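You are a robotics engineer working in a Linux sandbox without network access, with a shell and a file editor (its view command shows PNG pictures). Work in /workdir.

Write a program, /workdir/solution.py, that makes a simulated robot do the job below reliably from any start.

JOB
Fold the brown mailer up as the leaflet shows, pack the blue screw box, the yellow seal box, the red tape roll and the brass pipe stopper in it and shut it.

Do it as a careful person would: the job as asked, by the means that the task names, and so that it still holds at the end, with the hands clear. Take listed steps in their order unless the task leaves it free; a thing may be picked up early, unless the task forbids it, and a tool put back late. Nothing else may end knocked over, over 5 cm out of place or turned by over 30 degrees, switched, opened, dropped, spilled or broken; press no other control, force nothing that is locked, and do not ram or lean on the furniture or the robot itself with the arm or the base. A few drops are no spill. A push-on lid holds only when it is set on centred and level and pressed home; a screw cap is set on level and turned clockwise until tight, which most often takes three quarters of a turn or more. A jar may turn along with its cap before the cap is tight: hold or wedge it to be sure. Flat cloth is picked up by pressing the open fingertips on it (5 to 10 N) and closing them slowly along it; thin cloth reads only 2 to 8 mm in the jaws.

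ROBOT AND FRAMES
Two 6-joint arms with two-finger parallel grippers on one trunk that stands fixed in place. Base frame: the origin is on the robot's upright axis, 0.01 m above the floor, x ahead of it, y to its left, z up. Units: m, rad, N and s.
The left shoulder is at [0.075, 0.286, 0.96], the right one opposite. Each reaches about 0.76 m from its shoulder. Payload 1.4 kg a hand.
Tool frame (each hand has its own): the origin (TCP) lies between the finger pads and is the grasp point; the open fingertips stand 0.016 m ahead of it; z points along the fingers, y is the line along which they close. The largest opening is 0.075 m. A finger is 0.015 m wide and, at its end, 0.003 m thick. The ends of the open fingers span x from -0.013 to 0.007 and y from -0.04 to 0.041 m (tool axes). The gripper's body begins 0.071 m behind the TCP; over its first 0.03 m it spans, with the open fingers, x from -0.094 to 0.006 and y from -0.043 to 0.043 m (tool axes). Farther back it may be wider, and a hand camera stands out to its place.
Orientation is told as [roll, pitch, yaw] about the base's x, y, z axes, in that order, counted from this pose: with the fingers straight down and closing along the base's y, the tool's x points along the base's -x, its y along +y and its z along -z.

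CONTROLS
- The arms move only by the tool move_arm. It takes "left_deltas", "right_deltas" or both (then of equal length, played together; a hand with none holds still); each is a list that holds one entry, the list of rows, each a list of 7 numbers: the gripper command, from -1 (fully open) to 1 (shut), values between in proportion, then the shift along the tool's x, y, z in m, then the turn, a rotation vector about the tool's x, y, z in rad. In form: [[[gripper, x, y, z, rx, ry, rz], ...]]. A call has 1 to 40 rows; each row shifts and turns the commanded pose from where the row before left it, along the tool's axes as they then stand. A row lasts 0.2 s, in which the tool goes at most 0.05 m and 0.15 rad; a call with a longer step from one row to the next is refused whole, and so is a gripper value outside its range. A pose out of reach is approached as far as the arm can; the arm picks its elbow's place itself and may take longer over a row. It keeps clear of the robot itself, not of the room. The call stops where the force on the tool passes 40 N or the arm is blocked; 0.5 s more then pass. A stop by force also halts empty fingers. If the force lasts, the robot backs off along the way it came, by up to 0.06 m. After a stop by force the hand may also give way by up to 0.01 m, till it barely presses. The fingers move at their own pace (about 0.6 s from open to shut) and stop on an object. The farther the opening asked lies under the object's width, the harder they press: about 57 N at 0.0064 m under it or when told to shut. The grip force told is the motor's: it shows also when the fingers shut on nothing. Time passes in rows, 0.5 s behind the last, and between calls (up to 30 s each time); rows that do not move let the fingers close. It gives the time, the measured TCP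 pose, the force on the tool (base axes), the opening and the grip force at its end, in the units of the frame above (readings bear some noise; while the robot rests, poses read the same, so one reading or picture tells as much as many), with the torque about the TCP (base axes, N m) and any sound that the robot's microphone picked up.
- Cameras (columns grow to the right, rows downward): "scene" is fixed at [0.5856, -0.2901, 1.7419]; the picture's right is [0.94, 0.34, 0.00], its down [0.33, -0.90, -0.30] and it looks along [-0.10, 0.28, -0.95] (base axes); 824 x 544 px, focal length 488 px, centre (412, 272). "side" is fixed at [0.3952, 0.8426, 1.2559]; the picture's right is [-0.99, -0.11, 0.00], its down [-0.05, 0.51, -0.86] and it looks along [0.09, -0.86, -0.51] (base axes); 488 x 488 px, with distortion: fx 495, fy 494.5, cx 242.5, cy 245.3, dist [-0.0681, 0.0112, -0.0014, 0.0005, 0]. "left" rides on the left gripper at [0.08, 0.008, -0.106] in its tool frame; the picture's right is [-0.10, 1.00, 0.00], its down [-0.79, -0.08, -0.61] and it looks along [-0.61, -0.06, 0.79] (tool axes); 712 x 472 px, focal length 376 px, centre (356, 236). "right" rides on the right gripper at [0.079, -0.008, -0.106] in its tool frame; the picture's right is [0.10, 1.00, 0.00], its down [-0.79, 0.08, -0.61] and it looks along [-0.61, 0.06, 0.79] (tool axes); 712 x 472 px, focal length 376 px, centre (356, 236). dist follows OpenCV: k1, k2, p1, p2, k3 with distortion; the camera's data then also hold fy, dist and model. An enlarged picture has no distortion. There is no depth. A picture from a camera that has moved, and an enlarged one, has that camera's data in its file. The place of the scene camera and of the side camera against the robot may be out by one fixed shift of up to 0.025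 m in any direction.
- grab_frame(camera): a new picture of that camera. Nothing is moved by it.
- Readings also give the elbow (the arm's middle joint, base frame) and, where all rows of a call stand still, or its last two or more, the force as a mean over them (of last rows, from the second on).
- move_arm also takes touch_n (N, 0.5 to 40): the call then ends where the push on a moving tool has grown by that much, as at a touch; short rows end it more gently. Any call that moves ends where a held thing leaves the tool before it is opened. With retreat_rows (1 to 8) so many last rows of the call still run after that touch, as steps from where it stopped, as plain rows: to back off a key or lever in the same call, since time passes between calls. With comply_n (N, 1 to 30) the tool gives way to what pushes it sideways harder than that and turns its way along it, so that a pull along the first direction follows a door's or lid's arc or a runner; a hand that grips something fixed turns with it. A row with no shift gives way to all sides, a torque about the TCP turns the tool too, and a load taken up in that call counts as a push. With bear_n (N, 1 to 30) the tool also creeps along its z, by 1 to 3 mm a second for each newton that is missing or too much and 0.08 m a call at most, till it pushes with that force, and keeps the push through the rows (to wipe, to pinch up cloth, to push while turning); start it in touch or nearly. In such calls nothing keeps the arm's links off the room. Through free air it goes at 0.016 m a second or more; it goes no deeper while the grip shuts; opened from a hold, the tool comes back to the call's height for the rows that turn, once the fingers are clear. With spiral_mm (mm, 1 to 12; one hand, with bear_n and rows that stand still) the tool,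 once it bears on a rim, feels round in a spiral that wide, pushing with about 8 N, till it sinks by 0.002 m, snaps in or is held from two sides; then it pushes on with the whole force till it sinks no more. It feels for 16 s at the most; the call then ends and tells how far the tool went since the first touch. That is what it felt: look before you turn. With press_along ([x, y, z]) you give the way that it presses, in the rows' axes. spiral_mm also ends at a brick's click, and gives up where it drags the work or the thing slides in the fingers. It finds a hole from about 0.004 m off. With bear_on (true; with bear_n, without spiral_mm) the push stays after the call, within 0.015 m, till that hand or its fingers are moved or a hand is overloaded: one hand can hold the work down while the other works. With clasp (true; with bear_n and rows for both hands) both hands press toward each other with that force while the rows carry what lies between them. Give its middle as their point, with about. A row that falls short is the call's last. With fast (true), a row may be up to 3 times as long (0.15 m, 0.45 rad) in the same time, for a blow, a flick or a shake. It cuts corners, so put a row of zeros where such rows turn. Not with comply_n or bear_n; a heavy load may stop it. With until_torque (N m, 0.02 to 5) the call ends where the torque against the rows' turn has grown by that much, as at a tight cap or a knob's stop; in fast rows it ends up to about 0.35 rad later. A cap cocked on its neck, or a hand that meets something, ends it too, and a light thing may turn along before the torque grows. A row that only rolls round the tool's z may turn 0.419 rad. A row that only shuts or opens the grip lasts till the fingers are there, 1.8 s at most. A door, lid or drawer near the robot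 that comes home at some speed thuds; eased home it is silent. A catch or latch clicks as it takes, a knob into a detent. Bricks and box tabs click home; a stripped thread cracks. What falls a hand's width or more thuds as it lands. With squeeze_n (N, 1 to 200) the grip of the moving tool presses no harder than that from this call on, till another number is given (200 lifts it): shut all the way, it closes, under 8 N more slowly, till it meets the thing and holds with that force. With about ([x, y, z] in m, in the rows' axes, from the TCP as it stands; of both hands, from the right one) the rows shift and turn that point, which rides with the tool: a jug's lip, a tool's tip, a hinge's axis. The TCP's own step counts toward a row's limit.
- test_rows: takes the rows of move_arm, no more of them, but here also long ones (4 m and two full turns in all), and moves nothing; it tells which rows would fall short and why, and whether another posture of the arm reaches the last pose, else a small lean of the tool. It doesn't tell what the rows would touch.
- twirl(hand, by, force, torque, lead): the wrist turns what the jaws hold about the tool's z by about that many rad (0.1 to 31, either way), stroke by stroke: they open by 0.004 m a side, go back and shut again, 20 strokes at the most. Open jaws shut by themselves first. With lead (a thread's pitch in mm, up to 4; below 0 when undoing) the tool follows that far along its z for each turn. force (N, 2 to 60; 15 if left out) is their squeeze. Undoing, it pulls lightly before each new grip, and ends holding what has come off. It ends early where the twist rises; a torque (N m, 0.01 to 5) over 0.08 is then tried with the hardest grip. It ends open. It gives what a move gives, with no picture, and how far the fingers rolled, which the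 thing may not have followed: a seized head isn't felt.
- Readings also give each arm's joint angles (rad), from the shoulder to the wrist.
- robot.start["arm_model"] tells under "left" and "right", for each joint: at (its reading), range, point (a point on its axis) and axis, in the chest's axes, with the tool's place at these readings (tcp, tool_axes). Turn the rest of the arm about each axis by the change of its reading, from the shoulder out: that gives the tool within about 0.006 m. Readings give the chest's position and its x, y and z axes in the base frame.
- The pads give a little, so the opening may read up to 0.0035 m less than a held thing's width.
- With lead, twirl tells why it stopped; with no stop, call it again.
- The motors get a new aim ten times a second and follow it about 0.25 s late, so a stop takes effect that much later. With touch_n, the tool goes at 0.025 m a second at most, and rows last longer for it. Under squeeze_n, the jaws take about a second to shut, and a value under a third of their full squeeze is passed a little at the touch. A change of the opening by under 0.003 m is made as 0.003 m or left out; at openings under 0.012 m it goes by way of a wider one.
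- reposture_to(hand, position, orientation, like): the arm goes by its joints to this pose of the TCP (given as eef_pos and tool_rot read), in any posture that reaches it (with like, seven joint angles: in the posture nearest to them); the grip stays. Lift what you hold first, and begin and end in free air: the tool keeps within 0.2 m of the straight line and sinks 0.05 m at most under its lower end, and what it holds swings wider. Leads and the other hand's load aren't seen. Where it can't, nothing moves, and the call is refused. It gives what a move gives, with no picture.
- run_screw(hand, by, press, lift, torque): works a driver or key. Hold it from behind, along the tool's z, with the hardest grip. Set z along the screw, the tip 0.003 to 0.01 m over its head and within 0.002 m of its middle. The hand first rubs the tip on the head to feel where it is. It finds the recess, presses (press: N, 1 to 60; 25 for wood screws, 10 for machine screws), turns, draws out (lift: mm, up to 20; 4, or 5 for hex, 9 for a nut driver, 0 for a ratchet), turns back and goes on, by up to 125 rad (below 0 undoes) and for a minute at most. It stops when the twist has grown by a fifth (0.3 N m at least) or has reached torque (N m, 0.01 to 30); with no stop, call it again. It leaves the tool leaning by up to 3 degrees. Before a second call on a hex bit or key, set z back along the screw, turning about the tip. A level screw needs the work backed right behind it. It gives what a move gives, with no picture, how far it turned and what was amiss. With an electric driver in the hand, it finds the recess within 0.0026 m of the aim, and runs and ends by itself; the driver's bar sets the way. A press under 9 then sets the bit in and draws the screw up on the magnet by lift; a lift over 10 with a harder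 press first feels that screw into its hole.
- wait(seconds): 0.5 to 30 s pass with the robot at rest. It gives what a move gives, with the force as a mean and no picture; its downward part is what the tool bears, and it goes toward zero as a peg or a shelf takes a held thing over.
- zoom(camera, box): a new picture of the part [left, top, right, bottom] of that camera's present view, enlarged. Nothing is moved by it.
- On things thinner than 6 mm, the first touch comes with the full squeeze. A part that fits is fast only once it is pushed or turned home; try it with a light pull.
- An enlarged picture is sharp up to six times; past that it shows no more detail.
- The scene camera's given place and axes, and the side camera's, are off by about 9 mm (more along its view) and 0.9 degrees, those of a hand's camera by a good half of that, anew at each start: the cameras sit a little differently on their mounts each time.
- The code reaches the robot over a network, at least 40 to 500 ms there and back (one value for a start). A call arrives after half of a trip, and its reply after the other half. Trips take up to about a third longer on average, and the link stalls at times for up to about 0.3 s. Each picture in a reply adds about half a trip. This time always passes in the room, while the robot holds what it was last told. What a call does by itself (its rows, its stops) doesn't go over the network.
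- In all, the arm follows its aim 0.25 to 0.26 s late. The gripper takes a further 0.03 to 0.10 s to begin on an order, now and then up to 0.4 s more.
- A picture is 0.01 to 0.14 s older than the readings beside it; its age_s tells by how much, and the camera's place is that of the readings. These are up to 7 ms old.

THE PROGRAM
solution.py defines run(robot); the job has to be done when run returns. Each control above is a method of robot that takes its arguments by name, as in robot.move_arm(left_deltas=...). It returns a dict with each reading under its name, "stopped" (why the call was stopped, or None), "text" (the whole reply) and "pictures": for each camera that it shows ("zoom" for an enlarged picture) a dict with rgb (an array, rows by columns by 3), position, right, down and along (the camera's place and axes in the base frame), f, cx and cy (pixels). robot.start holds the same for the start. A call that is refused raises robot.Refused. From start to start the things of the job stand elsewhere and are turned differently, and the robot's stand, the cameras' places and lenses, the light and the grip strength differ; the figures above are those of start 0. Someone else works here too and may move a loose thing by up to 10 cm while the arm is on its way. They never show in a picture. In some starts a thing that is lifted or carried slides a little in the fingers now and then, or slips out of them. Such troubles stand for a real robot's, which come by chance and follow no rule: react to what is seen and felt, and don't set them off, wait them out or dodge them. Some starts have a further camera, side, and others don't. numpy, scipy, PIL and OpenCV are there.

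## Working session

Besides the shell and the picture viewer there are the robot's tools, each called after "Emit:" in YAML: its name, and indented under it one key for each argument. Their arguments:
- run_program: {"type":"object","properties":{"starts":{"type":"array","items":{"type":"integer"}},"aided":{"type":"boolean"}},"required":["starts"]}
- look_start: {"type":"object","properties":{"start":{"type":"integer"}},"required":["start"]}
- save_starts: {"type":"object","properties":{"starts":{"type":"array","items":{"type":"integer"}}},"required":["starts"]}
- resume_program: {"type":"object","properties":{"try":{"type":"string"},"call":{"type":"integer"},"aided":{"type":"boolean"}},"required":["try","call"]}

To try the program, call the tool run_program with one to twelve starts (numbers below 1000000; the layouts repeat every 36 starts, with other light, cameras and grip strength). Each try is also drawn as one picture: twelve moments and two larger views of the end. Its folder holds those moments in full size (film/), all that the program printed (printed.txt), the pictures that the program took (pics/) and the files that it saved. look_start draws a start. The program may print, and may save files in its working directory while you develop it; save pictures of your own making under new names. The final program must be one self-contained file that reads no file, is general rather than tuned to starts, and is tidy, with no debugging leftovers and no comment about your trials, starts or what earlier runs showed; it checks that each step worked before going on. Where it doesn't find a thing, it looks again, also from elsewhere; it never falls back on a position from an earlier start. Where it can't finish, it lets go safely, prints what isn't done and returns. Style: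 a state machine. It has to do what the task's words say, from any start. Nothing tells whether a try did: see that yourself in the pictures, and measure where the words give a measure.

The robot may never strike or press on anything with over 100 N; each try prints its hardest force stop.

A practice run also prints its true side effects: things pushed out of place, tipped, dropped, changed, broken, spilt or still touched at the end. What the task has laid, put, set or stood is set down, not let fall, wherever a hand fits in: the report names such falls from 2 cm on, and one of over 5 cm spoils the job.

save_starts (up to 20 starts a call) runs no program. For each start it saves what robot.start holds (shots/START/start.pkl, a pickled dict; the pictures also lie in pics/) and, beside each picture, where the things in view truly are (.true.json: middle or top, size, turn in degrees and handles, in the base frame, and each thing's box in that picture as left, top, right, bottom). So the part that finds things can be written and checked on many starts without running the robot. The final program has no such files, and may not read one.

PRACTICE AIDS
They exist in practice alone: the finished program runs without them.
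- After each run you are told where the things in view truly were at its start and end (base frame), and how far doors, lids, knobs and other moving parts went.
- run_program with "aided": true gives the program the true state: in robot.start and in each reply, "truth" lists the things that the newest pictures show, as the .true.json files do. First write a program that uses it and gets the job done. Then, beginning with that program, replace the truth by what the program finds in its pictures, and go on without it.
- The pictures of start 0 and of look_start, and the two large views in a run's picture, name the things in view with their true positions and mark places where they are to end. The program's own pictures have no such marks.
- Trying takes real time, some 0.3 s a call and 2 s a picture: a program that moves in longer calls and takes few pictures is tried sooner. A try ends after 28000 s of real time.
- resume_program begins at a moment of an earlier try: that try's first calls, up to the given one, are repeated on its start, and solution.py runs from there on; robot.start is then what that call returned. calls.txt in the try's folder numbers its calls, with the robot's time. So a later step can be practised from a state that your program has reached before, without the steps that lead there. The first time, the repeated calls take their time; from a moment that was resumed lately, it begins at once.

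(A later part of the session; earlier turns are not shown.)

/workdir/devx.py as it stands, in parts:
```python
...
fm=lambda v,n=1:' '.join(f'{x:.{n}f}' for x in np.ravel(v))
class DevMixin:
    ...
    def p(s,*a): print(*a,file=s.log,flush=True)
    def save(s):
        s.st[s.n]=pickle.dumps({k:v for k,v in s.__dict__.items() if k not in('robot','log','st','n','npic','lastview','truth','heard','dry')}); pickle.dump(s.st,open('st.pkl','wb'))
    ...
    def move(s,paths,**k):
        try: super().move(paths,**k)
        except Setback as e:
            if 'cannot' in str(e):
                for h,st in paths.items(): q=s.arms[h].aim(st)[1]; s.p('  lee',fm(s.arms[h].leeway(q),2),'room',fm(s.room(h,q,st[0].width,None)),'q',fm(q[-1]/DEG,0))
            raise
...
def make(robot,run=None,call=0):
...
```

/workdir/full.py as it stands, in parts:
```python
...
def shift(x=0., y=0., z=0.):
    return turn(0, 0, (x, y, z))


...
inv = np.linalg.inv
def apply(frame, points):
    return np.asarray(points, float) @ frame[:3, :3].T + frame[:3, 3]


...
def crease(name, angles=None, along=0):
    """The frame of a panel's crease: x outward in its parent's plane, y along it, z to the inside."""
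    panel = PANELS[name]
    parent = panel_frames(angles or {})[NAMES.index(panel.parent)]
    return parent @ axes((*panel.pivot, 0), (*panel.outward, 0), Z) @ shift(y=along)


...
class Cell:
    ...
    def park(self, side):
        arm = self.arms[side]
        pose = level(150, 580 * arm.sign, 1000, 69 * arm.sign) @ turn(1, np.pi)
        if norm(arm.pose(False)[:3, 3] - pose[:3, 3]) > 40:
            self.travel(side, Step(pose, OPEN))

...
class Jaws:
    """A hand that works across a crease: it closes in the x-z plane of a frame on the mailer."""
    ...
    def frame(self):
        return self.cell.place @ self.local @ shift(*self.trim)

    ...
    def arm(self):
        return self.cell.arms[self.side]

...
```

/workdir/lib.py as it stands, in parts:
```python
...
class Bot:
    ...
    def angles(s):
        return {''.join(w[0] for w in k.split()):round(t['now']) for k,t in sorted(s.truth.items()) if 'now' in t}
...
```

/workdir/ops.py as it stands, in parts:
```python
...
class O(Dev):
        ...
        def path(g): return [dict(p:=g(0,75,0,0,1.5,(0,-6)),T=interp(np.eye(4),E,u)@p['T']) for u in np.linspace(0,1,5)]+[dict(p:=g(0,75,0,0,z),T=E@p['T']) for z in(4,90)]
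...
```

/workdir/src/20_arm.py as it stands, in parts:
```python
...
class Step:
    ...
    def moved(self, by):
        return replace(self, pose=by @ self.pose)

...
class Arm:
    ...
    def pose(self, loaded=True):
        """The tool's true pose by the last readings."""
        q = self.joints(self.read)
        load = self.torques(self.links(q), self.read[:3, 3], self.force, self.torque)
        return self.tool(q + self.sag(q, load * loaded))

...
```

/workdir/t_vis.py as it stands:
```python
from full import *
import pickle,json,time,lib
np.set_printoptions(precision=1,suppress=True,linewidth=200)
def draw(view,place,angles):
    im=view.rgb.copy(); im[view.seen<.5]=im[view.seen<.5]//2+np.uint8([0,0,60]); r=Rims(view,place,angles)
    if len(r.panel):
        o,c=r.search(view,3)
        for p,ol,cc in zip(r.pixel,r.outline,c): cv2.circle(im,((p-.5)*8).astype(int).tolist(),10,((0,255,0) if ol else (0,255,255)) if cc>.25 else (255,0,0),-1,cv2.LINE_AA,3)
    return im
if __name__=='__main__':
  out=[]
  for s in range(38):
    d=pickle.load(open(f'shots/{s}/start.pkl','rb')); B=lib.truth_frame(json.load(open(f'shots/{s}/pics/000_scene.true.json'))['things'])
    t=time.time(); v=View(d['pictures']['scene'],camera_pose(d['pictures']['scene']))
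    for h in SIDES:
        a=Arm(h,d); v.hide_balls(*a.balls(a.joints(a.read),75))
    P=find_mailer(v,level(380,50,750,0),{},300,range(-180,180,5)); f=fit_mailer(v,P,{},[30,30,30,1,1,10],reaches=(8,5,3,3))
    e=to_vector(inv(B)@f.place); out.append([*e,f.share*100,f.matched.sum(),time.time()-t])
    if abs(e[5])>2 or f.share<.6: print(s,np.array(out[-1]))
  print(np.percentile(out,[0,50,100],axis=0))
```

```bash
cd /workdir && cat devx.py && cat solution.py && cat dry.py && cat lg && cat v.py
```

```text
import sys,os,copy,pickle,json
sys.path.insert(0,'/workdir')
import full
from full import *
import lib
from t_vis import draw
def short(n): return {'tuck':'tf','left wing':'llw','right wing':'rlw'}.get(n) or ''.join(w[0] for w in n.split())
fm=lambda v,n=1:' '.join(f'{x:.{n}f}' for x in np.ravel(v))
class DevMixin:
    def setup(s,call=0,st=None):
        s.log=open('log.txt','w'); s.n=call; s.st=st or {}; s.npic=0; s.truth={}; s.dry=False; s.verbose=0
    def p(s,*a): print(*a,file=s.log,flush=True)
    def save(s):
        s.st[s.n]=pickle.dumps({k:v for k,v in s.__dict__.items() if k not in('robot','log','st','n','npic','lastview','truth','heard','dry')}); pickle.dump(s.st,open('st.pkl','wb'))
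    def call(s,name,**a):
        if name!='move_arm': s.save()
        r=super().call(name,**a); s.n+=1; s.t=r.get('t')
        if name in('zoom','grab_frame'): s.truth={t['name'].replace('brown mailer ',''):t for t in r.get('truth',[])}
        for k,v in r.items():
            if name not in('zoom','grab_frame') and not k.startswith(('left','right','chest','truth','pictures','text','stopped','arm_model','stops')) and k!='t': s.p(f'  c{s.n}',k,v)
        if r.get('stopped'): s.p(f'  c{s.n} STOP',r['stopped'][:110])
        for l in r['text'].split('\n'):
            if any(w in l.lower() for w in ('out of reach','click','sound','heard','thud')): s.p(f'  c{s.n} !!',l[:170])
        s.save(); return r
    def view(s,camera,box=None):
        s.lastview=v=super().view(camera,box); return v
    def shot(s,v,place=None,angles=None):
        cv2.imwrite(f'v{s.npic}.png',draw(v,s.place if place is None else place,s.angles if angles is None else angles)[...,::-1]); cv2.imwrite(f'r{s.npic}.png',v.rgb[...,::-1])
        pickle.dump(dict(pose=v.pose,focal=v.focal,centre=v.centre,seen=np.packbits(v.seen>.5),place=s.place,angles=s.angles,truth=s.truth),open(f'r{s.npic}.pkl','wb')); s.npic+=1
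    def true_angles(s): return ' '.join(f"{''.join(w[0] for w in k.split())}{t['now']:.0f}" for k,t in sorted(s.truth.items()) if abs(t.get('now',0))>1.5)
    def match(s,view,free=None,**k):
        f=super().match(view,free,**k); s.shot(view,f.place,f.angles)
        s.p(f'V{s.npic-1} c{s.n} {f.share:.2f}/{f.matched.sum():.0f} d',fm(to_vector(inv(s.place)@f.place)[[0,1,2,5]],0),*[f'{short(n)}={f.angles.get(n,0):.0f}/{f.matched[NAMES.index(n)]}' for n in free or()],'|',s.true_angles()); return f
    def see(s,note='',P=(0,0,30),r=150,cam='scene'):
        if cam=='side':
            c=s.robot.start['pictures']['side']; uv,z=lib.project(c,apply(s.place,P)); k=r*c['f']/z; uv=np.clip(uv,k,c['rgb'].shape[1::-1]-k*np.ones(2)); v=s.view('side',[*uv-k,*uv+k]); v.seen[:]=1
        else: v=s.overhead(apply(s.place,P),r) if cam=='scene' else s.view(cam)
        if cam=='scene' and 'front wall' not in s.truth:
            t=s.truth; s.overhead(apply(s.place,(0,0,30)),45); s.truth={**t,**s.truth}
        s.shot(v); s.p(f'S{s.npic-1} c{s.n}',note,s.true_angles())
    def watch(s,side,P,eye):
        a=s.arms[side]; P,eye=apply(s.place,P),apply(s.place,eye)
        st=max((Step(axes(eye,X,P-eye)@turn(2,r*DEG)@turn(0,-12*DEG)@inv(a.mount),OPEN) for r in range(0,360,15)),key=lambda t:s.ease(side,[t]))
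        s.p('watch',fm(s.ease(side,[st]),2)); s.travel(side,st)
    def go(c,x,y,yaw):
        g=level(x,y,c.height,yaw); v,c.verbose=c.verbose,0
        for i in range(5):
            d=to_vector(inv(g)@c.place)
            if norm(d[:2])<10 and abs(d[5])<4: break
            c.slide(g); c.p('at',fm(to_vector(c.place),0))
        c.verbose=v
    def lifts(c,*names):
        for n in names:
            for i in range(3):
                c.p('==',n,c.n); c.lift(n)
                if c.dry: c.angles[n]=19
                if c.angles.get(n,0)>14: break
    def choose(s,*a,**k):
        j=super().choose(*a,**k); s.p('choose',j.side,j.flip,j.pitch,fm(j.local[:3,3],0),f'ease {j.ease:.2f}'); return j
    def choose_pair(s,*a,**k):
        js=super().choose_pair(*a,**k); s.p('pair',*[f'{j.side} {j.flip} {j.pitch} {fm(j.local[:3,3],0)} ease {j.ease:.2f} |' for j in js]); return js
    def send(s,orders,pace,spin,**k):
        s.save(); super().send(orders,pace,spin,**k)
        for h in orders:
            e=to_vector(inv(s.arms[h].order)@s.arms[h].read)
            if pace>40 and (norm(e[:3])>4 or norm(e[3:])>1.2): s.p(f'  c{s.n} travel err',fm(e))
    def move(s,paths,**k):
        try: super().move(paths,**k)
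        except Setback as e:
            if 'cannot' in str(e):
                for h,st in paths.items(): q=s.arms[h].aim(st)[1]; s.p('  lee',fm(s.arms[h].leeway(q),2),'room',fm(s.room(h,q,st[0].width,None)),'q',fm(q[-1]/DEG,0))
            raise
    def tell(s,j,note=''):
        a=j.arm; s.p(f' c{s.n} {note} in',fm(j.tip(-1)),'out',fm(j.tip(1)[::2]),f'a{j.tilt():.1f} w{a.width:.1f} F',fm(a.force@j.frame[:3,:3],0))
class DevCell(DevMixin,Hands): pass
class Shim:
    def __init__(s,robot,start): s._r=robot; s.start=start
    def __getattr__(s,k): return getattr(s._r,k)
def make(robot,run=None,call=0):
    if run is None:
        c=DevCell(robot); c.setup(); pickle.dump({k:v for k,v in robot.start.items()},open('start.pkl','wb')); return c
    import glob,shutil
    d=glob.glob(f'/workdir/runs/{run:03d}_*')[0]; shutil.copy(d+'/start.pkl','start.pkl')
    c=DevCell(Shim(robot,pickle.load(open('start.pkl','rb')))); st={k:v for k,v in pickle.load(open(d+'/st.pkl','rb')).items() if k<=call}
    c.__dict__.update(pickle.loads(st[call])); c.setup(call,st)
    if hasattr(type(robot),'dry'): robot.attach(c); c.dry=True
    return c

_move=Jaws.move
def _told(j,steps,**k):
    import inspect
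    f=inspect.stack()[1]
    try: _move(j,steps,**k)
    finally:
        if getattr(j.cell,'verbose',1) and (not j.cell.dry or 'v' in sys.argv): j.cell.tell(j,f.function)
Jaws.move=_told

def why(c,side,steps,beside=None):
    a=c.arms[side]; q,o=a.aim(steps); b=np.r_[q,o]; wd=max(s.width for s in steps); out=[]
    for qq,s in zip(q,steps):
        ce,r=a.balls(qq,s.width); fr=c.place@panel_frames({**c.angles,**s.angles})
        d=box_distance((ce-fr[:,None,:3,3])@fr[:,:3,:3],*BOUNDS)-r; d=np.r_[d,[ce[:,2]-c.place[2,3]-r]]; d[:,:BLADES]=99
        i,k=np.unravel_index(d.argmin(),d.shape); out.append((d.min(),f'{d.min():.0f}:{short((NAMES+["T"])[i])}/{k}'))
    return f'lee {a.leeway(b).min():.2f} trunk {c.room(side,b,wd,None):.0f} oth {c.room(side,b,wd,beside):.0f} card {min(out)[1]}@{np.argmin([o[0] for o in out])} q {fm(q[[0,-1],1:]/DEG,0)}'
import sys; sys.path.insert(0,'/workdir')
from devx import *
def run(robot):
    c=make(robot,47,203); c.verbose=1
    j=Jaws(c,'right',crease('right outer wall',along=0),-1,25)
    see=lambda n:c.see(n+' M '+fm(c.arms['right'].torque@c.place[:3,:3],1),cam='left')
    try:
        j.move([j(-10,24,-1,-22,36,(-3,-3)),j(0,12,-1,-10,33,(-2,-3))],pace=4)
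        j.move([j(0,12,0,-3.5,12,y=15)]); j.move([j(0,9,0,-3.5,12,(0,-8),0,y=15)]*3)
        c.angles.update({'right outer wall':90,'right wall top':90,'right inner wall':90})
        l=c.arms['left']; s=Step(l.pose(),40); c.move({'left':[s,s,s.moved(shift(z=80))]})
        c.watch('left',(85,0,10),(-120,-40,150)); see('0')
        for t in (10,18,26):
            j.move([j(t,9,0,-3.5,12,(0,-18),0,y=15)]*2,spin=3); see(f'{t}')
        j.move([j(0,9,0,-3.5,12,(0,-8),0,y=15)]*2); see('back')
        j.move([j(0,40,0,-3.5,12,y=15)]*3); see('open')
    except Setback as e: c.p('SETBACK',e); c.see()
    c.save()
"""offline run of solution.py with a perfect arm and no vision"""
import sys,os; sys.path.insert(0,'/workdir'); os.makedirs('/tmp/dry',exist_ok=True); os.chdir('/tmp/dry')
from devx import *
class Fake:
    dry=True
    class Refused(Exception): pass
    def attach(s,c):
        s.c=c; s.T={h:a.order.copy() for h,a in c.arms.items()}; s.w={h:a.width for h,a in c.arms.items()}; s.t=0
        c.log=sys.stdout; c.verbose='v' in sys.argv
        Jaws.land=lambda j,t,w,f,x,z=FACE:j.move([j(t,w,f,x,z)]); DevCell.save=lambda s:None; DevCell.see=lambda *a,**k:None
        DevCell.look=lambda c,*a,**k:Fit(c.place,c.angles,np.full(len(NAMES),50),1)
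    def move_arm(s,**k):
        r=dict(text='',stopped=None)
        for h in SIDES:
            for row in k.get(h+'_deltas',[[]])[0]:
                assert norm(np.array(row[1:4]))<=.05 and norm(np.array(row[4:]))<=.15,row
                s.T[h]=s.T[h]@from_vector(np.array(row[1:])/np.repeat([.001,DEG],3)); s.w[h]=max(2.3,(1-row[0])*37.5)
            r.update({h+'_eef_pos':s.T[h][:3,3]/1000,h+'_tool_rot':Rotation.from_matrix(s.T[h][:3,:3]*[-1,1,-1]).as_euler('xyz'),h+'_ft_force':[0,0,6.],h+'_wrist_torque':[0,0,0.],h+'_width':s.w[h]/1000,h+'_grasp_force':0})
        return r
import solution,time
t=time.time(); f=Fake(); solution.run(f); print('dry ok',f.c.n,round(time.time()-t))
#!/bin/sh
cat $(ls -d /workdir/runs/* | tail -1)/log.txt | cut -c1-${1:-200}
import sys,glob,cv2
from model import sheet
a=sys.argv[1:]
d=sorted(glob.glob('/workdir/runs/*'))[-1] if a[0]=='-' else glob.glob(f'/workdir/runs/{int(a[0]):03d}_*')[0]
n=len(glob.glob(d+'/v*.png')); idx=[i%n for i in (eval(a[3],{'n':n}) if len(a)>3 else range(n))]
sheet([cv2.imread(f'{d}/{a[4] if len(a)>4 else "v"}{i}.png')[...,::-1] for i in idx],int(a[1]),float(a[2]),labels=idx)
```

```bash
cd /workdir && cat src/40_vision.py && cat runs/036_start33/solution.py && cat runs/046_start33/solution.py runs/047_start33/solution.py
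```

```text
# ---------------------------------------------------------------- pictures

BROWN = .34     # log(red / blue) of the card beyond that of grey things


def camera_pose(picture):
    return axes(np.array(picture['position']) * 1000, picture['right'], picture['along'])


class View:
    """A picture with its camera and its colour features."""

    def __init__(self, picture, pose):
        self.pose, self.rgb = pose, np.asarray(picture['rgb'])
        self.focal = np.array([picture['f'], picture.get('fy') or picture['f']])
        self.centre = np.array([picture['cx'], picture['cy']])
        self.size = np.array(self.rgb.shape[1::-1])
        if picture.get('dist') is not None:
            lens = np.r_[np.c_[np.diag(self.focal), self.centre - .5], [Z]]
            self.rgb = cv2.undistort(self.rgb, lens, np.array(picture['dist'], float))
        red, green, blue = np.moveaxis(cv2.GaussianBlur(self.rgb.astype(np.float32), (0, 0), .7) + 3, -1, 0)
        self.light = np.log((red + green + blue) / 3)
        warm, fresh = np.log(red / blue), np.log(green / np.sqrt(red * blue))
        sound = (green > 60) & (red < 250)
        counts = ndimage.gaussian_filter1d(np.histogram(warm[sound], 100, (-.2, .8))[0] * 1., 2) + 1
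        grey = -.195 + .01 * np.argmax(np.sqrt(counts[:50]) + np.sqrt(counts[34:84]))
        self.warm, self.fresh = warm - np.float32(grey), fresh - np.median(fresh[sound])
        likely = (abs(self.fresh) < .1) & (self.warm < 2 * BROWN)
        self.card = np.clip(self.warm / BROWN, 0, 1) * likely
        self.brown = red - np.float32(np.exp(grey)) * blue
        self.seen = np.ones(red.shape, np.float32)

    def project(self, points, pose=None):
        local = apply(inv(self.pose if pose is None else pose), points)
        depth = local[..., 2]
        return self.centre + self.focal * local[..., :2] / np.maximum(depth, 1)[..., None], depth

    def rays(self, pixels):
        flat = (np.asarray(pixels, float) - self.centre) / self.focal
        return np.concatenate([flat, np.ones(flat.shape[:-1] + (1,))], -1) @ self.pose[:3, :3].T

    def on_plane(self, pixels, height):
        rays = self.rays(pixels)
        return self.pose[:3, 3] + rays * ((height - self.pose[2, 3]) / np.minimum(rays[..., 2:], -1e-3))

    @staticmethod
    def sample(image, pixels):
        pixels = np.clip(pixels - .5, -9, 9999).astype(np.float32)
        return cv2.remap(image, pixels.reshape(len(pixels), -1, 2), None, cv2.INTER_LINEAR).reshape(pixels.shape[:-1])

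    def hide_balls(self, centres, radii):
        for pixel, depth, radius in zip(*self.project(centres), radii):
            if depth > radius + 20:
                cv2.circle(self.seen, pixel.astype(int).tolist(), int(self.focal[0] * (radius + 14) / depth), 0, -1)

    def hide_hand(self, tool, width):
        blade = [(7, -1, 17), (-6, -1, 17), (7, 4, 17), (-6, 4, 17),
                 (7, -1, -66), (-80, -1, -66), (7, 26, -66), (-80, 26, -66)]
        body = list(product((9, -99), (-max(44, width / 2 + 26), max(44, width / 2 + 26)), (-63, -110)))
        for corners in [(np.array(blade) + [0, width / 2, 0]) * [1, k, 1] for k in (1, -1)] + [body]:
            hull = cv2.convexHull(self.project(apply(tool, corners))[0].astype(np.int32))
            cv2.fillPoly(self.seen, [hull], 0)
            cv2.polylines(self.seen, [hull], True, 0, 9)


def find_apex(view, near):
    """The pixel of the fingertip that points up the picture near this one."""
    left, top = int(near[0]) - 36, int(near[1]) - 36
    patch = cv2.GaussianBlur(view.rgb[top:top + 84, left:left + 72, 0].astype(np.float32), (0, 0), .6)
    patch = cv2.resize(patch, None, fx=4, fy=4, interpolation=cv2.INTER_CUBIC)
    dark, bright = np.percentile(patch[-40:], 10), np.median(patch[:120])
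    limit = dark + .4 * (bright - dark)
    for _ in range(3):
        labels, _ = ndimage.label(cv2.morphologyEx((patch < limit).astype(np.uint8), cv2.MORPH_OPEN,
                                                   cv2.getStructuringElement(cv2.MORPH_ELLIPSE, (13, 13))))
        counts = np.bincount(labels[-1], minlength=2)[1:]
        rows, columns = np.nonzero(labels == counts.argmax() + 1)
        if not counts.any() or rows.min() < 8:
            return None
        end = rows.min()
        crown = columns[rows < end + 14]
        middle = int(crown.mean())
        dark = np.median(patch[rows, columns][rows < end + 50])
        bright = np.median(patch[max(0, end - 24):end - 6, max(0, middle - 24):middle + 24])
        limit = (dark + bright) / 2
    if bright < 1.5 * dark or np.ptp(crown) > 44:
        return None
    return np.array([left + (crown.mean() + .5) / 4, top + np.sort(rows)[12] / 4])


def find_camera_place(view, mount):
    """Where on the tool the hand's camera sits, by the tips of the open fingers."""
    tips = np.array([(6, -OPEN / 2 - 1.5, 15.5), (6, OPEN / 2 + 1.5, 15.5)])
    pixels = [find_apex(view, near) for near in view.project(tips, mount)[0]]
    if any(pixel is None for pixel in pixels):
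        return None
    rays = view.rays(pixels) @ view.pose[:3, :3] @ mount[:3, :3].T
    lengths = np.linalg.lstsq(np.c_[-rays[0], rays[1]], tips[1] - tips[0], rcond=None)[0]
    return (tips - rays * lengths[:, None]).mean(0)


class Rims:
    """The rims of the mailer that a view should show: outlines, and cut edges in front of card."""

    def __init__(self, view, place, angles, only=None):
        frames, eye = place @ panel_frames(angles), view.pose[:3, 3]
        index = np.flatnonzero(np.isin(EDGE_PANEL, only)) if only else np.arange(len(EDGE_PANEL))
        own = frames[EDGE_PANEL[index]]
        middle, face = carried(own, EDGE_POINT[index]), own[:, :3, 2]
        out = carried(own, EDGE_OUT[index]) - own[:, :3, 3]
        raised = middle[:, 2] > place[2, 3] + 6
        bare = EDGE_CUT[index] & raised & (dot(out, unit(eye - middle)) > .3)
        lift = np.sign(dot(face, eye - middle)) * CARD / 2 * ~bare
        points = middle + face * lift[:, None]
        pixel, depth = view.project(points)
        normal = unit((view.project(points + cross(face, out))[0] - pixel)[:, ::-1] * [-1, 1])
        normal *= np.sign(dot(normal, view.project(points + out)[0] - pixel))[:, None]
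        shown = (depth > 30) & (view.sample(view.seen, pixel) > .9) & (first_hit(frames, eye, points) > 1 - 5 / depth)
        beside = normal * np.clip(2 * view.focal[0] / np.maximum(depth, 1), 2, 5)[:, None]
        outer, inner = (np.isfinite(first_hit(frames, eye, eye + view.rays(pixel + k * beside))) for k in (1, -2))
        outline = inner & ~outer
        keep = shown & (outline | bare)
        self.panel, self.flat = EDGE_PANEL[index][keep], (EDGE_POINT[index] + lift[:, None] * Z)[keep]
        self.pixel, self.normal, self.outline, self.depth = pixel[keep], normal[keep], outline[keep], depth[keep]

    def search(self, view, reach):
        """For each rim point how many pixels outward the picture shows it, and how clearly."""
        blur = max(1., reach / 10)
        steps = np.arange(-reach - 3 * blur - 4, reach + 3 * blur + 4.1, .5)
        line = self.pixel[:, None] + self.normal[:, None] * steps[:, None]
        beside = 1.5 * self.normal[:, None, ::-1] * [-1, 1]

        def profile(image, sigma, order=0):
            values = sum(view.sample(image, line + k * beside) for k in (-1, 0, 1)) / 3
            return ndimage.gaussian_filter1d(values, 2 * sigma, 1, order) * (5 * sigma) ** order
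        step = np.clip(-profile(view.card, blur + 1, 1), 0, 1)
        sharp = -profile(view.brown, blur, 1) / np.maximum(profile(view.brown, blur).max(1, keepdims=True), 8)
        groove = profile(view.light, max(blur, 2), 2) * profile(view.card, 5) * .8
        score = np.where(self.outline[:, None], np.minimum(3 * step, 1) * sharp, groove)
        score *= (profile(view.seen, blur + 1) > .97) * (abs(steps) <= reach)
        rows, best = np.arange(len(score)), (score * (1 - .4 * (steps / reach) ** 2)).argmax(1)
        before, peak, after = (score[rows, best + k] for k in (-1, 0, 1))
        fine = np.clip(.25 * (before - after) / np.minimum(before - 2 * peak + after, -1e-6), -.5, .5)
        return steps[best] + fine, peak * (before > 0) * (after > 0)


def find_mailer(view, place, angles, reach, turns):
    """The mailer's rough place on the table, up to reach away and turned by one of the turns."""
    cell, half = 3, 120
    span = np.arange(-half - reach // cell, half + reach // cell + 1) * cell
    ground = apply(place, np.stack([*np.meshgrid(span, span), np.zeros((len(span),) * 2)], -1))
    pixels, depth = view.project(ground)
    shown = (np.clip(4 * view.sample(view.card, pixels) - 2, -1, 1) * view.sample(view.seen, pixels) * (depth > 30))
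    inner = ground[reach // cell:, reach // cell:][:2 * half + 1, :2 * half + 1]
    shape = np.isfinite(first_hit(place @ panel_frames(angles), view.pose[:3, 3], inner.reshape(-1, 3)))
    shape = shape.reshape(inner.shape[:2]).astype(np.float32)
    found = []
    for angle in turns:
        turned = cv2.warpAffine(shape, cv2.getRotationMatrix2D((half, half), -float(angle), 1), shape.shape)
        scores = cv2.matchTemplate(shown.astype(np.float32), turned, cv2.TM_CCORR)
        away = span[half:len(span) - half]
        scores -= .5 * np.hypot(*np.meshgrid(away, away)) + abs(angle)
        row, column = np.unravel_index(scores.argmax(), scores.shape)
        found.append((scores.max(), away[column], away[row], 0, angle))
    return place @ level(*max(found)[1:])


def find_angle(view, place, angles, name, choices):
    """Of the choices, the fold angle at which the picture shows most of that panel's rims."""
    scores = []
    for angle in choices:
        rims = Rims(view, place, {**angles, name: angle}, [NAMES.index(name)])
        scores.append((np.minimum(rims.search(view, 5)[1], .6) - .15).sum() if len(rims.panel) else 0)
    return choices[np.argmax(scores)], max(scores)


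@dataclass
class Fit:
    place: np.ndarray
    angles: dict
    matched: np.ndarray     # rim points of each panel that the picture shows where they should be
    share: float            # of all rim points that it should show


def fit_mailer(view, place, angles, doubt, free=(), reaches=(14, 8, 4, 3, 3)):
    """Moves the mailer's place, within about doubt, and the free angles onto the picture's edges."""
    def state(v):
        return place @ from_vector(v), {**angles, **{n: angles.get(n, 0) + d for n, d in zip(loose, v[6:])}}
    loose = {**{name: 1 for name, angle in angles.items() if abs(angle) > 5}, **dict.fromkeys(free, 10)}
    spread = np.r_[doubt, list(loose.values())]
    v = np.zeros(len(spread))
    for reach in reaches:
        rims = Rims(view, *state(v))
        if len(rims.panel) < 10:
            return Fit(place, angles, np.zeros(len(NAMES)), 0)
        offset, clarity = rims.search(view, reach)
        target = rims.pixel + rims.normal * offset[:, None]
        weight = (clarity > .25) * np.where(rims.outline, 1, .5)

        def misses(v):
            moved, folds = state(v)
            points = carried((moved @ panel_frames(folds))[rims.panel], rims.flat)
            return np.r_[dot(view.project(points)[0] - target, rims.normal) * weight, 2 * v / spread]

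        def loss(squares):
            out = np.array([np.log1p(squares), 1 / (1 + squares), 0 * squares])
            out[0, -len(v):], out[1, -len(v):] = squares[-len(v):], 1
            return out
        v = least_squares(misses, v, loss=loss, f_scale=reach / 5, max_nfev=8).x
    good = (weight > 0) & (abs(misses(v)[:-len(v)]) < 1.5)
    return Fit(*state(v), np.bincount(rims.panel[good], minlength=len(NAMES)), good.mean())
import sys; sys.path.insert(0,'/workdir')
from devx import *
def run(robot):
    c=make(robot)
    for s in SIDES: c.park(s)
    v=c.view('scene'); c.place=find_mailer(v,c.place,{},300,range(-180,180,5))
    v=c.overhead(apply(c.place,(0,60,0)),280); seen=c.match(v,doubt=(30,30,30,1,1,10)).place; c.place=level(*seen[:3,3],heading(seen))
    for side in SIDES:
        arm=c.arms[side]
        for x,y,z,yaw,ty,tx in [(-40,0,130,0,-10,0),(0,0,70,60,-10,0),(0,0,60,-60,-10,0),(0,0,70,0,-35,0),(-30,0,70,0,-10,35),(-30,0,70,0,-10,-35),(-100,60,60,0,0,0),(-100,-60,60,0,0,0)]:
            d=c.place[:3,3]-arm.shoulder
            T=level(*c.place[:3,3],np.arctan2(d[1],d[0])/DEG)@turn(1,ty*DEG,(x,y,z))@turn(0,tx*DEG)@turn(2,yaw*DEG)@turn(1,np.pi)
            if c.ease(side,[Step(T,OPEN)])>.1: c.gauge(side,T); c.p(side,len(c.shots),fm(to_vector(c.place)),c.shots[-1][3])
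        c.park(side)
    for a in c.arms.values(): c.p(fm(a.offset/DEG),'|',fm(a.flex/FLEX),'|',fm(np.std([to_vector(inv(a.tool(s[1]+a.sag(s[1])))@c.place@s[2]@inv(a.mount)) for s in c.shots if s[0]==a.side],0),2))
    c.scene_error=c.place@inv(seen); c.p(fm(to_vector(inv(c.place)@seen))); c.look('scene'); c.save()
import sys; sys.path.insert(0,'/workdir')
from devx import *
def run(robot):
    c=make(robot,36,39); c.height=755.2
    for a in c.arms.values(): a.tip=Z*17.2
    try:
        c.go(390,90,-47)
        c.lifts('left inner wall','right inner wall','left back ear','right back ear','front wall')
        c.verbose=1
        for n,t in (('left back ear',163),('right back ear',163),('front wall',158)): c.p('==',n,c.n); c.bend(n,t)
        c.angles['left front ear']=c.angles['right front ear']=-24
        c.p('==',c.n); c.raise_back('left',False); c.p('==',c.n)
        if not c.dry: c.save(); return
        c.go(418,105,-90)
        for s in SIDES: c.p('==',s,c.n); c.swing_ear(s+' front ear')
        for s in SIDES[::-1]: c.p('==',c.n); c.raise_side(s)
        c.p('==',c.n); c.raise_back('left',True)
        c.p('==',c.n); c.roll('right','left')
    except Setback as e: c.p('SETBACK',e); c.see()
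    c.save()
import sys; sys.path.insert(0,'/workdir')
from devx import *
def run(robot):
    c=make(robot,46,129)
    try:
        c.verbose=1
        for n,t in (('front wall',158),): c.p('==',n,c.n); c.bend(n,t)
        c.angles['left front ear']=c.angles['right front ear']=-24
        c.verbose=0
        c.p('==',c.n); c.raise_back('left',False); c.p('==',c.n); c.angles['back wall']=39
        c.tow(level(418,105,c.height,-90)); c.see()
        for s in SIDES: c.p('==',s,c.n); c.swing_ear(s+' front ear')
        c.verbose=1
        c.p('==',c.n); c.raise_back('left',True)
        c.p('==',c.n); c.raise_side('right','left')
        c.p('==',c.n); c.roll('right','left')
    except Setback as e: c.p('SETBACK',e); c.see()
    c.save()
```

```bash
cd /workdir && cat runs/052_start33/log.txt | cut -c1-220; cat runs/051_start33/log.txt | cut -c1-220; cat runs/050_start33/log.txt | cut -c1-220; cat feas.py | head -70; cat build.py
```

```text
 c204 run in -10.8 -10.2 30.5 out 1.4 30.4 a-0.4 w12.2 F 3 -2 -0
  c205 STOP stopped in row 1 (right hand): the held thing left the tool; the commanded pose is now the measured one
 c206 run in -10.3 3.5 14.8 out 1.5 14.8 a0.0 w11.8 F 0 -4 4
 c207 run in -8.6 5.3 15.6 out -0.2 15.6 a0.1 w8.4 F -1 -2 18
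watch 0.82
  c209 !! left hand out of reach, approached as far as the arm can: row 11 (row 11: the arm would meet the other arm; short by 0.006 m and 0.07 rad)
SETBACK a pose was out of reach
S0 c210  bw88 fw82 lbe86 lfe78 l-3 rbe90 rfe90 riw121 row90 rwt59
S0 c215  bw88 lbe83 lfe82 liw23 rfe90 riw118 row90
S1 c216  fw82 lbe83 lfe82 liw23 rfe90 riw118 row90
S2 c217  fw82 lbe83 lfe82 liw23 rfe90 riw118 row90
 c204 run in -12.1 -10.4 31.3 out -0.7 31.2 a-0.5 w11.4 F 1 -1 0
ease lee 0.97 trunk 76 oth 42 card -2:rfe/17@1 q 41 104 -3 122 34 43 105 -5 122 34
  c205 STOP stopped in row 2 (right hand): the held thing left the tool; the commanded pose is now the measured one
 c206 run in -7.8 24.6 20.3 out 4.0 20.6 a1.4 w11.8 F 2 -6 6
S0 c208 22 L -1 1 21 lbe83 lfe82 liw23 rfe90 riw121 row90 rwt57
 c209 run in -7.6 27.7 19.0 out 4.2 19.4 a1.8 w11.8 F 3 -7 14
S1 c211 16 L -1 0 21 lbe83 lfe82 liw23 rfe90 riw120 row90 rwt59
 c212 run in -7.3 29.8 21.1 out 4.5 21.6 a2.5 w11.8 F 3 -10 29
S2 c214 12 L 1 0 20 lbe83 lfe82 liw23 rfe90 riw118 row90 rwt62
 c215 run in -6.8 29.5 20.0 out 5.4 20.3 a1.6 w12.2 F 2 -2 0
S3 c217 22 L -2 0 22 lbe82 lfe82 liw23 rfe90 riw118 row90 rwt61
 c218 run in -24.6 32.9 25.0 out 15.7 25.3 a0.4 w40.3 F -1 -0 1
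S4 c220 open L -2 -0 23 lbe82 lfe82 liw23 rfe89 riw110 row89 rwt51
 c221 run in -40.4 0.8 92.7 out 34.5 92.6 a-0.0 w74.9 F -1 1 -0
S5 c223 off L -2 1 23 lbe82 lfe82 rfe82 riw69 row52 rwt34
S6 c224  lbe82 lfe82 rbe90 rfe82 riw69 row52 rwt34
import sys,os; sys.path.insert(0,'/workdir'); os.makedirs('/tmp/dry',exist_ok=True); os.chdir('/tmp/dry')
from devx import *
class Got(Exception): pass
class F(Hands):
    def park(s,side): pass
    def choose(s,frames,steps,**k): j=s.options(frames,steps,**k)[0]; raise Got(j.ease,j)
    def choose_pair(s,frames,steps,spots,push=22,**k):
        if s.solo: s.choose(frames,steps,**k)
        s.last=[]
        try: super().choose_pair(frames,steps,spots,push,**k)
        except Setback: raise Got(-1,None)
    def travel(s,side,step):
        import inspect; l=inspect.stack()[1].frame.f_locals; raise Got(l['ease'],l['jaws'])
def cell():
    d='/workdir/runs/036_start33'; c=F(Shim(None,pickle.load(open(d+'/start.pkl','rb')))); c.solo=1; return c
def rate(c,op,angles,x,y,yaw):
    c.place=level(x,y,752,yaw); c.angles=dict(angles)
    try: op(c)
    except Got as g: return g.args
def table(name,op,angles,solo=1,xs=(340,380,420,460),ys=(-60,0,60,120,180),yaws=(-50,-70,-90)):
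    c=cell(); c.solo=solo; print(name,'| cols y',ys,'x yaws',yaws)
    for x in xs:
        out=[]
        for yaw in yaws:
            for y in ys:
                e,j=rate(c,op,angles,x,y,yaw); out.append('  .' if e<0 else f'{j.side[0]}{min(99,e*100):02.0f}')
            out.append('|')
        print(x,*out,flush=True)
A1={'right back ear':73,'left back ear':73,'left inner wall':46,'right inner wall':46,'front wall':90}
A2={**A1,'left front ear':73,'right front ear':73}
def explain(c,j,w,beside=None):
    q,o=j.arm.aim(w); b=np.r_[q,o]; wd=max(s.width for s in w)
    return f'{j.side} {j.flip} {j.pitch} {fm(j.local[:3,3],0)} e{j.ease:.2f} lee {j.arm.leeway(b).min():.2f} trunk {c.room(j.side,b,wd,None):.0f} oth {c.room(j.side,b,wd,beside):.0f} card {fm([c.clearance(j.side,a,s.width,BLADES,s.angles) for a,s in zip(q,w)],0)} q {fm(q[[0,-1],1:]/DEG,0)}'
def detail(op,angles,*spot,n=4):
    class G(F):
        def options(s,frames,steps,*a,**k):
            o=super().options(frames,steps,*a,**k)
            for j in o[:1 if steps.__name__=='pressing' else n]: print(steps.__name__,explain(s,j,steps(j),k.get('beside')))
            return o
        def p(s,*a): pass
        def travel(s,*a): raise Got(0,0)
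    c=cell(); c.__class__=G; c.solo=0; rate(c,op,angles,*spot)
import glob,sys
s='\n\n'.join(open(f).read().strip('\n')+'\n' for f in sorted(glob.glob('/workdir/src/*.py')))
open('/workdir/full.py','w').write(s)
if 'final' in sys.argv: open('/workdir/solution.py','w').write(s)
```

```bash
cd /workdir
cat > solution.py <<'E'
import sys; sys.path.insert(0,'/workdir')
from devx import *
def run(robot):
    c=make(robot,52,208); c.verbose=1
    j=Jaws(c,'right',crease('right outer wall',along=0),-1,25)
    see=lambda n:c.see(n+' M '+fm(c.arms['right'].torque@c.place[:3,:3],1),(60,0,30),130)
    try:
        c.angles.update({'right outer wall':90,'right wall top':90,'right inner wall':90})
        c.park('left')
        for t in (10,18,26,32):
            j.move([j(t,9,0,-3.5,12,(0,-18),0,y=15)]*2,spin=3); see(f'{t}')
            if 'click' in c.heard: break
        j.move([j(0,9,0,-3.5,12,(0,-8),0,y=15)]*2); see('back')
        j.move([j(0,40,0,-3.5,12,y=15)]*3); see('open')
    except Setback as e: c.p('SETBACK',e); c.see()
    c.save()
E
python3 build.py; python3 dry.py
```

```text
  lee -0.25 -0.25 room 39.1 q 51 88 14 81 121 46
SETBACK the right arm cannot make this move
dry ok 212 0
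```

Emit:
resume_program:
  try: "052_start33"
  call: 208
  aided: true

```text
start 33: the program ran to its end; ended at 538 s after 8 calls; force stops 0; side effects: order box right side is still touched; order box right inner is still touched; picture: runs/053_start33/film.png
truly, at the start (base frame, m): brown mailer middle [0.355, 0.037, 0.753], turned -67.0 degrees; blue screw box middle [0.567, -0.235, 0.764], turned 122.0 degrees; brown mailer inside top [0.359, 0.039, 0.755], turned -67.0 degrees; yellow seal box middle [0.546, -0.317, 0.764], turned 122.0 degrees; red tape roll middle [0.655, -0.261, 0.764], turned 118.0 degrees; brass pipe stopper middle [0.627, -0.192, 0.766], turned 118.0 degrees; brown mailer front wall middle [0.274, 0.002, 0.753], turned to 0.0 degrees (shut 90.0, open 0.0); brown mailer left front ear middle [0.23, 0.109, 0.753], turned to -0.0 degrees (shut 90.0, open 0.0); brown mailer left outer wall middle [0.306, 0.153, 0.753], turned to -0.0 degrees (shut 90.0, open 0.0); brown mailer left wall top middle [0.292, 0.186, 0.753], turned to 0.0 degrees (shut 90.0, open 0.0); brown mailer right front ear middle [0.32, -0.103, 0.753], turned to -0.0 degrees (shut 90.0, open 0.0); brown mailer back wall middle [0.438, 0.072, 0.753], turned to -0.0 degrees (shut 90.0, open 0.0); brown mailer left inner wall middle [0.279, 0.219, 0.753], turned to 0.0 degrees (shut 90.0, open 0.0); brown mailer left back ear middle [0.391, 0.177, 0.753], turned to 0.0 degrees (shut 90.0, open 0.0); brown mailer right outer wall middle [0.405, -0.079, 0.753], turned to -0.0 degrees (shut 90.0, open 0.0); brown mailer right inner wall middle [0.432, -0.145, 0.753], turned to 0.0 degrees (shut 90.0, open 0.0)
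truly, at the end (base frame, m): brown mailer middle [0.445, 0.153, 0.753], turned -90.0 degrees; blue screw box middle [0.567, -0.235, 0.764], turned 122.0 degrees; yellow seal box middle [0.546, -0.317, 0.764], turned 122.0 degrees; red tape roll middle [0.655, -0.261, 0.764], turned 118.0 degrees; brass pipe stopper middle [0.627, -0.192, 0.766], turned 118.0 degrees; brown mailer right outer wall middle [0.446, 0.06, 0.786], turned to 90.4 degrees (shut 90.0, open 0.0); brown mailer right inner wall middle [0.445, 0.066, 0.788], turned to 105.2 degrees (shut 90.0, open 0.0); brown mailer right front ear middle [0.41, 0.063, 0.788], turned to 90.1 degrees (shut 90.0, open 0.0); brown mailer right wall top middle [0.445, 0.064, 0.819], turned to 75.1 degrees (shut 90.0, open 0.0); brown mailer front wall middle [0.384, 0.153, 0.785], turned to 82.4 degrees (shut 90.0, open 0.0); brown mailer back wall middle [0.503, 0.153, 0.786], turned to 88.0 degrees (shut 90.0, open 0.0); brown mailer right lid wing middle [0.509, 0.047, 0.873], turned to 0.1 degrees (shut 90.0, open 0.0); brown mailer lid middle [0.508, 0.153, 0.873], turned to -2.9 degrees (shut 90.0, open 0.0); brown mailer left back ear middle [0.477, 0.245, 0.785], turned to 86.5 degrees (shut 90.0, open 0.0); brown mailer left front ear middle [0.408, 0.248, 0.788], turned to 77.6 degrees (shut 90.0, open 0.0); brown mailer tuck flap middle [0.516, 0.153, 0.957], turned to -0.7 degrees (shut 90.0, open 0.0)
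truly, parts that move: brown mailer front wall turns from 90 (shut) to 0 (open) degrees: 0 at the start, 0 to 82.4 on the way, 82.4 at the end; brown mailer left front ear turns from 90 (shut) to 0 (open) degrees: -0 at the start, -0 to 82.4 on the way, 77.6 at the end; brown mailer left outer wall turns from 90 (shut) to 0 (open) degrees: -0 at the start, -0 to 0.3 on the way, 0.3 at the end; brown mailer left wall top turns from 90 (shut) to 0 (open) degrees: 0 at the start, 0 to 0.3 on the way, 0.3 at the end; brown mailer right front ear turns from 90 (shut) to 0 (open) degrees: -0 at the start, -0 to 90.4 on the way, 90.1 at the end; brown mailer back wall turns from 90 (shut) to 0 (open) degrees: -0 at the start, -0 to 88.1 on the way, 88 at the end; brown mailer left inner wall turns from 90 (shut) to 0 (open) degrees: 0 at the start, 0 to 0 on the way, 0 at the end; brown mailer left back ear turns from 90 (shut) to 0 (open) degrees: 0 at the start, 0 to 90.6 on the way, 86.5 at the end
```

```bash
cd /workdir && ./lg
```

```text
  c209 travel err -2.9 -3.1 -9.0 -2.7 0.3 0.4
 c210 run in -27.2 11.1 15.4 out -17.3 16.0 a3.8 w9.9 F 8 -4 26
S0 c211 10 M 0.5 2.3 0.3 bw88 fw82 lbe86 l-3 rbe90 rfe90 riw116 row90 rwt64
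 c212 run in -49.8 14.4 11.7 out -39.3 12.7 a5.3 w10.6 F 7 -3 26
S1 c213 18 M 0.1 2.7 0.2 bw88 fw82 lbe86 lfe78 l-3 rfe90 riw114 row90 rwt66
 c214 run in -59.8 16.3 10.3 out -44.1 13.3 a10.7 w16.0 F 4 3 32
S2 c215 26 M -1.5 2.8 0.1 bw88 fw82 lbe86 lfe78 l-3 rfe90 riw105 row90 rwt75
  lee -0.25 -0.25 room 39.1 q 51 88 14 81 121 46
 c215 run in -59.8 16.3 10.3 out -44.1 13.3 a10.7 w16.0 F 4 3 32
SETBACK the right arm cannot make this move
S3 c216  bw88 fw82 lbe86 lfe78 l-3 rfe90 riw105 row90 rwt75
```

```bash
cd /workdir
cat > solution.py <<'E'
import sys; sys.path.insert(0,'/workdir')
from devx import *
def run(robot):
    c=make(robot,53,209); c.verbose=1
    j=Jaws(c,'right',crease('right outer wall',along=0),-1,25)
    see=lambda n:c.see(n+' M '+fm(c.arms['right'].torque@c.place[:3,:3],1)+' palm '+fm(palm()),(60,0,30),130)
    PALM=np.array([7,0,-66.])
    palm=lambda:apply(inv(j.frame)@j.arm.pose(),PALM)
    def pr(tilt,w,z,f,y=-15,x=-3.5,fx=0):
        s=j(tilt,w,0,0,0); d=apply(j.frame,(x,y,z))-apply(s.pose,PALM)
        return replace(s.moved(shift(*d)),at=PALM,force=j.frame[:3,:3]@[fx,0,-f])
    try:
        c.angles.update({'right outer wall':90,'right wall top':90,'right inner wall':90})
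        j.move([j(0,12,0,-3.5,14,y=8)]*2)
        j.pitch=42
        j.move([pr(0,10,76,0),pr(0,10,70,0),pr(0,10,69,10)],pace=5,spin=3); see('land')
        x,y,z=palm()
        j.move([pr(0,10,z,20,y,x)]+[pr(0,15,z,20,y,x)]*3); see('opened')
        j.move([pr(4,15,z-2,28,y,x-1)]*2); see('28')
        j.move([pr(7,15,z-3,30,y,x-1)]*2); see('30')
        j.move([pr(0,10,z-3,30,y,x-1)]*3); see('shut')
        j.move([pr(0,40,z+5,0,y,x)]*3); see('open')
    except Setback as e: c.p('SETBACK',e); c.see()
    c.save()
E
python3 dry.py
```

```text
dry ok 216 0
```

Emit:
resume_program:
  try: "053_start33"
  call: 209
  aided: true

```text
start 33: the program ran to its end; ended at 544 s after 10 calls; force stops 1, the hardest at 40 N; side effects: order box right side is still touched; order box right inner is still touched; order box right roll is still touched; picture: runs/054_start33/film.png
truly, at the start (base frame, m): brown mailer middle [0.355, 0.037, 0.753], turned -67.0 degrees; blue screw box middle [0.567, -0.235, 0.764], turned 122.0 degrees; brown mailer inside top [0.359, 0.039, 0.755], turned -67.0 degrees; yellow seal box middle [0.546, -0.317, 0.764], turned 122.0 degrees; red tape roll middle [0.655, -0.261, 0.764], turned 118.0 degrees; brass pipe stopper middle [0.627, -0.192, 0.766], turned 118.0 degrees; brown mailer front wall middle [0.274, 0.002, 0.753], turned to 0.0 degrees (shut 90.0, open 0.0); brown mailer left front ear middle [0.23, 0.109, 0.753], turned to -0.0 degrees (shut 90.0, open 0.0); brown mailer left outer wall middle [0.306, 0.153, 0.753], turned to -0.0 degrees (shut 90.0, open 0.0); brown mailer left wall top middle [0.292, 0.186, 0.753], turned to 0.0 degrees (shut 90.0, open 0.0); brown mailer right front ear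 middle [0.32, -0.103, 0.753], turned to -0.0 degrees (shut 90.0, open 0.0); brown mailer back wall middle [0.438, 0.072, 0.753], turned to -0.0 degrees (shut 90.0, open 0.0); brown mailer left inner wall middle [0.279, 0.219, 0.753], turned to 0.0 degrees (shut 90.0, open 0.0); brown mailer left back ear middle [0.391, 0.177, 0.753], turned to 0.0 degrees (shut 90.0, open 0.0); brown mailer right outer wall middle [0.405, -0.079, 0.753], turned to -0.0 degrees (shut 90.0, open 0.0); brown mailer right inner wall middle [0.432, -0.145, 0.753], turned to 0.0 degrees (shut 90.0, open 0.0)
truly, at the end (base frame, m): brown mailer middle [0.48, 0.11, 0.76], turned -88.0 degrees; blue screw box middle [0.567, -0.235, 0.764], turned 122.0 degrees; brown mailer inside top [0.483, 0.11, 0.762], turned -88.0 degrees; yellow seal box middle [0.546, -0.317, 0.764], turned 122.0 degrees; red tape roll middle [0.655, -0.261, 0.764], turned 118.0 degrees; brass pipe stopper middle [0.627, -0.192, 0.766], turned 118.0 degrees; brown mailer right outer wall middle [0.479, 0.016, 0.793], turned to 90.0 degrees (shut 90.0, open 0.0); brown mailer right inner wall middle [0.478, 0.025, 0.796], turned to 108.6 degrees (shut 90.0, open 0.0); brown mailer right front ear middle [0.443, 0.018, 0.79], turned to 89.6 degrees (shut 90.0, open 0.0); brown mailer right wall top middle [0.475, 0.019, 0.826], turned to 67.2 degrees (shut 90.0, open 0.0); brown mailer right back ear middle [0.514, 0.021, 0.799], turned to 89.9 degrees (shut 90.0, open 0.0); brown mailer front wall middle [0.415, 0.107, 0.785], turned to 82.4 degrees (shut 90.0, open 0.0); brown mailer back wall middle [0.536, 0.112, 0.8], turned to 82.1 degrees (shut 90.0, open 0.0); brown mailer right lid wing middle [0.544, 0.006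, 0.887], turned to 0.1 degrees (shut 90.0, open 0.0); brown mailer lid middle [0.54, 0.112, 0.887], turned to -2.9 degrees (shut 90.0, open 0.0); brown mailer left back ear middle [0.508, 0.202, 0.799], turned to 86.5 degrees (shut 90.0, open 0.0)
truly, parts that move: brown mailer front wall turns from 90 (shut) to 0 (open) degrees: 0 at the start, 0 to 82.4 on the way, 82.4 at the end; brown mailer left front ear turns from 90 (shut) to 0 (open) degrees: -0 at the start, -0 to 77.6 on the way, 77.6 at the end; brown mailer left outer wall turns from 90 (shut) to 0 (open) degrees: -0 at the start, -0 to 0.2 on the way, 0.2 at the end; brown mailer left wall top turns from 90 (shut) to 0 (open) degrees: 0 at the start, 0 to 0 on the way, 0 at the end; brown mailer right front ear turns from 90 (shut) to 0 (open) degrees: -0 at the start, -0 to 90.6 on the way, 89.6 at the end; brown mailer back wall turns from 90 (shut) to 0 (open) degrees: -0 at the start, -0 to 88.1 on the way, 82.1 at the end; brown mailer left inner wall turns from 90 (shut) to 0 (open) degrees: 0 at the start, 0 to 0 on the way, 0 at the end; brown mailer left back ear turns from 90 (shut) to 0 (open) degrees: 0 at the start, 0 to 86.5 on the way, 86.5 at the end
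```

```bash
cd /workdir && ./lg
```

```text
 c210 run in -7.1 6.9 14.0 out 3.5 14.0 a0.1 w10.6 F -1 2 -1
 c211 run in -10.2 47.7 15.6 out 0.1 15.6 a-0.3 w10.3 F 1 -2 17
S0 c212 land M -0.8 0.1 0.1 palm -4.6 -13.7 72.2 bw81 fw82 lbe86 l-3 rbe90 rfe90 riw116 row90 rwt62
  c213 STOP stopped in row 1 (right hand): the held thing left the tool; the commanded pose is now the measured one
 c214 run in -15.2 51.0 16.8 out -0.4 16.5 a-1.4 w14.8 F -1 1 25
S1 c215 opened M -1.1 -0.1 -0.1 palm -6.4 -11.0 72.6 bw82 fw82 lbe86 l-3 rbe90 rfe90 riw107 row90 rwt68
 c216 run in -15.5 47.7 11.7 out 0.5 12.1 a1.6 w16.0 F 1 -1 37
S2 c217 28 M -1.6 0.2 0.1 palm -9.1 -13.4 68.7 bw82 fw82 lbe86 l-3 rbe90 rfe90 riw106 row90 rwt69
  c218 STOP stopped in row 2 (right hand): the force on the tool passed its limit at 40 N (the readings are from after the
 c218 run in -16.5 54.4 16.6 out -1.3 17.3 a2.7 w15.2 F 1 -0 12
SETBACK stopped in row 2 (right hand): the force on the tool passed its limit at 40 N (the readings are from after the stop); the commanded pose is now the measured one
S3 c219  bw82 fw82 lbe86 l-3 rbe90 rfe90 riw109 row90 rwt67
```

```bash
cd /workdir && python3 v.py - 2 0.8 "[0,1,2,3]" r
```

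```text
(no output)
```

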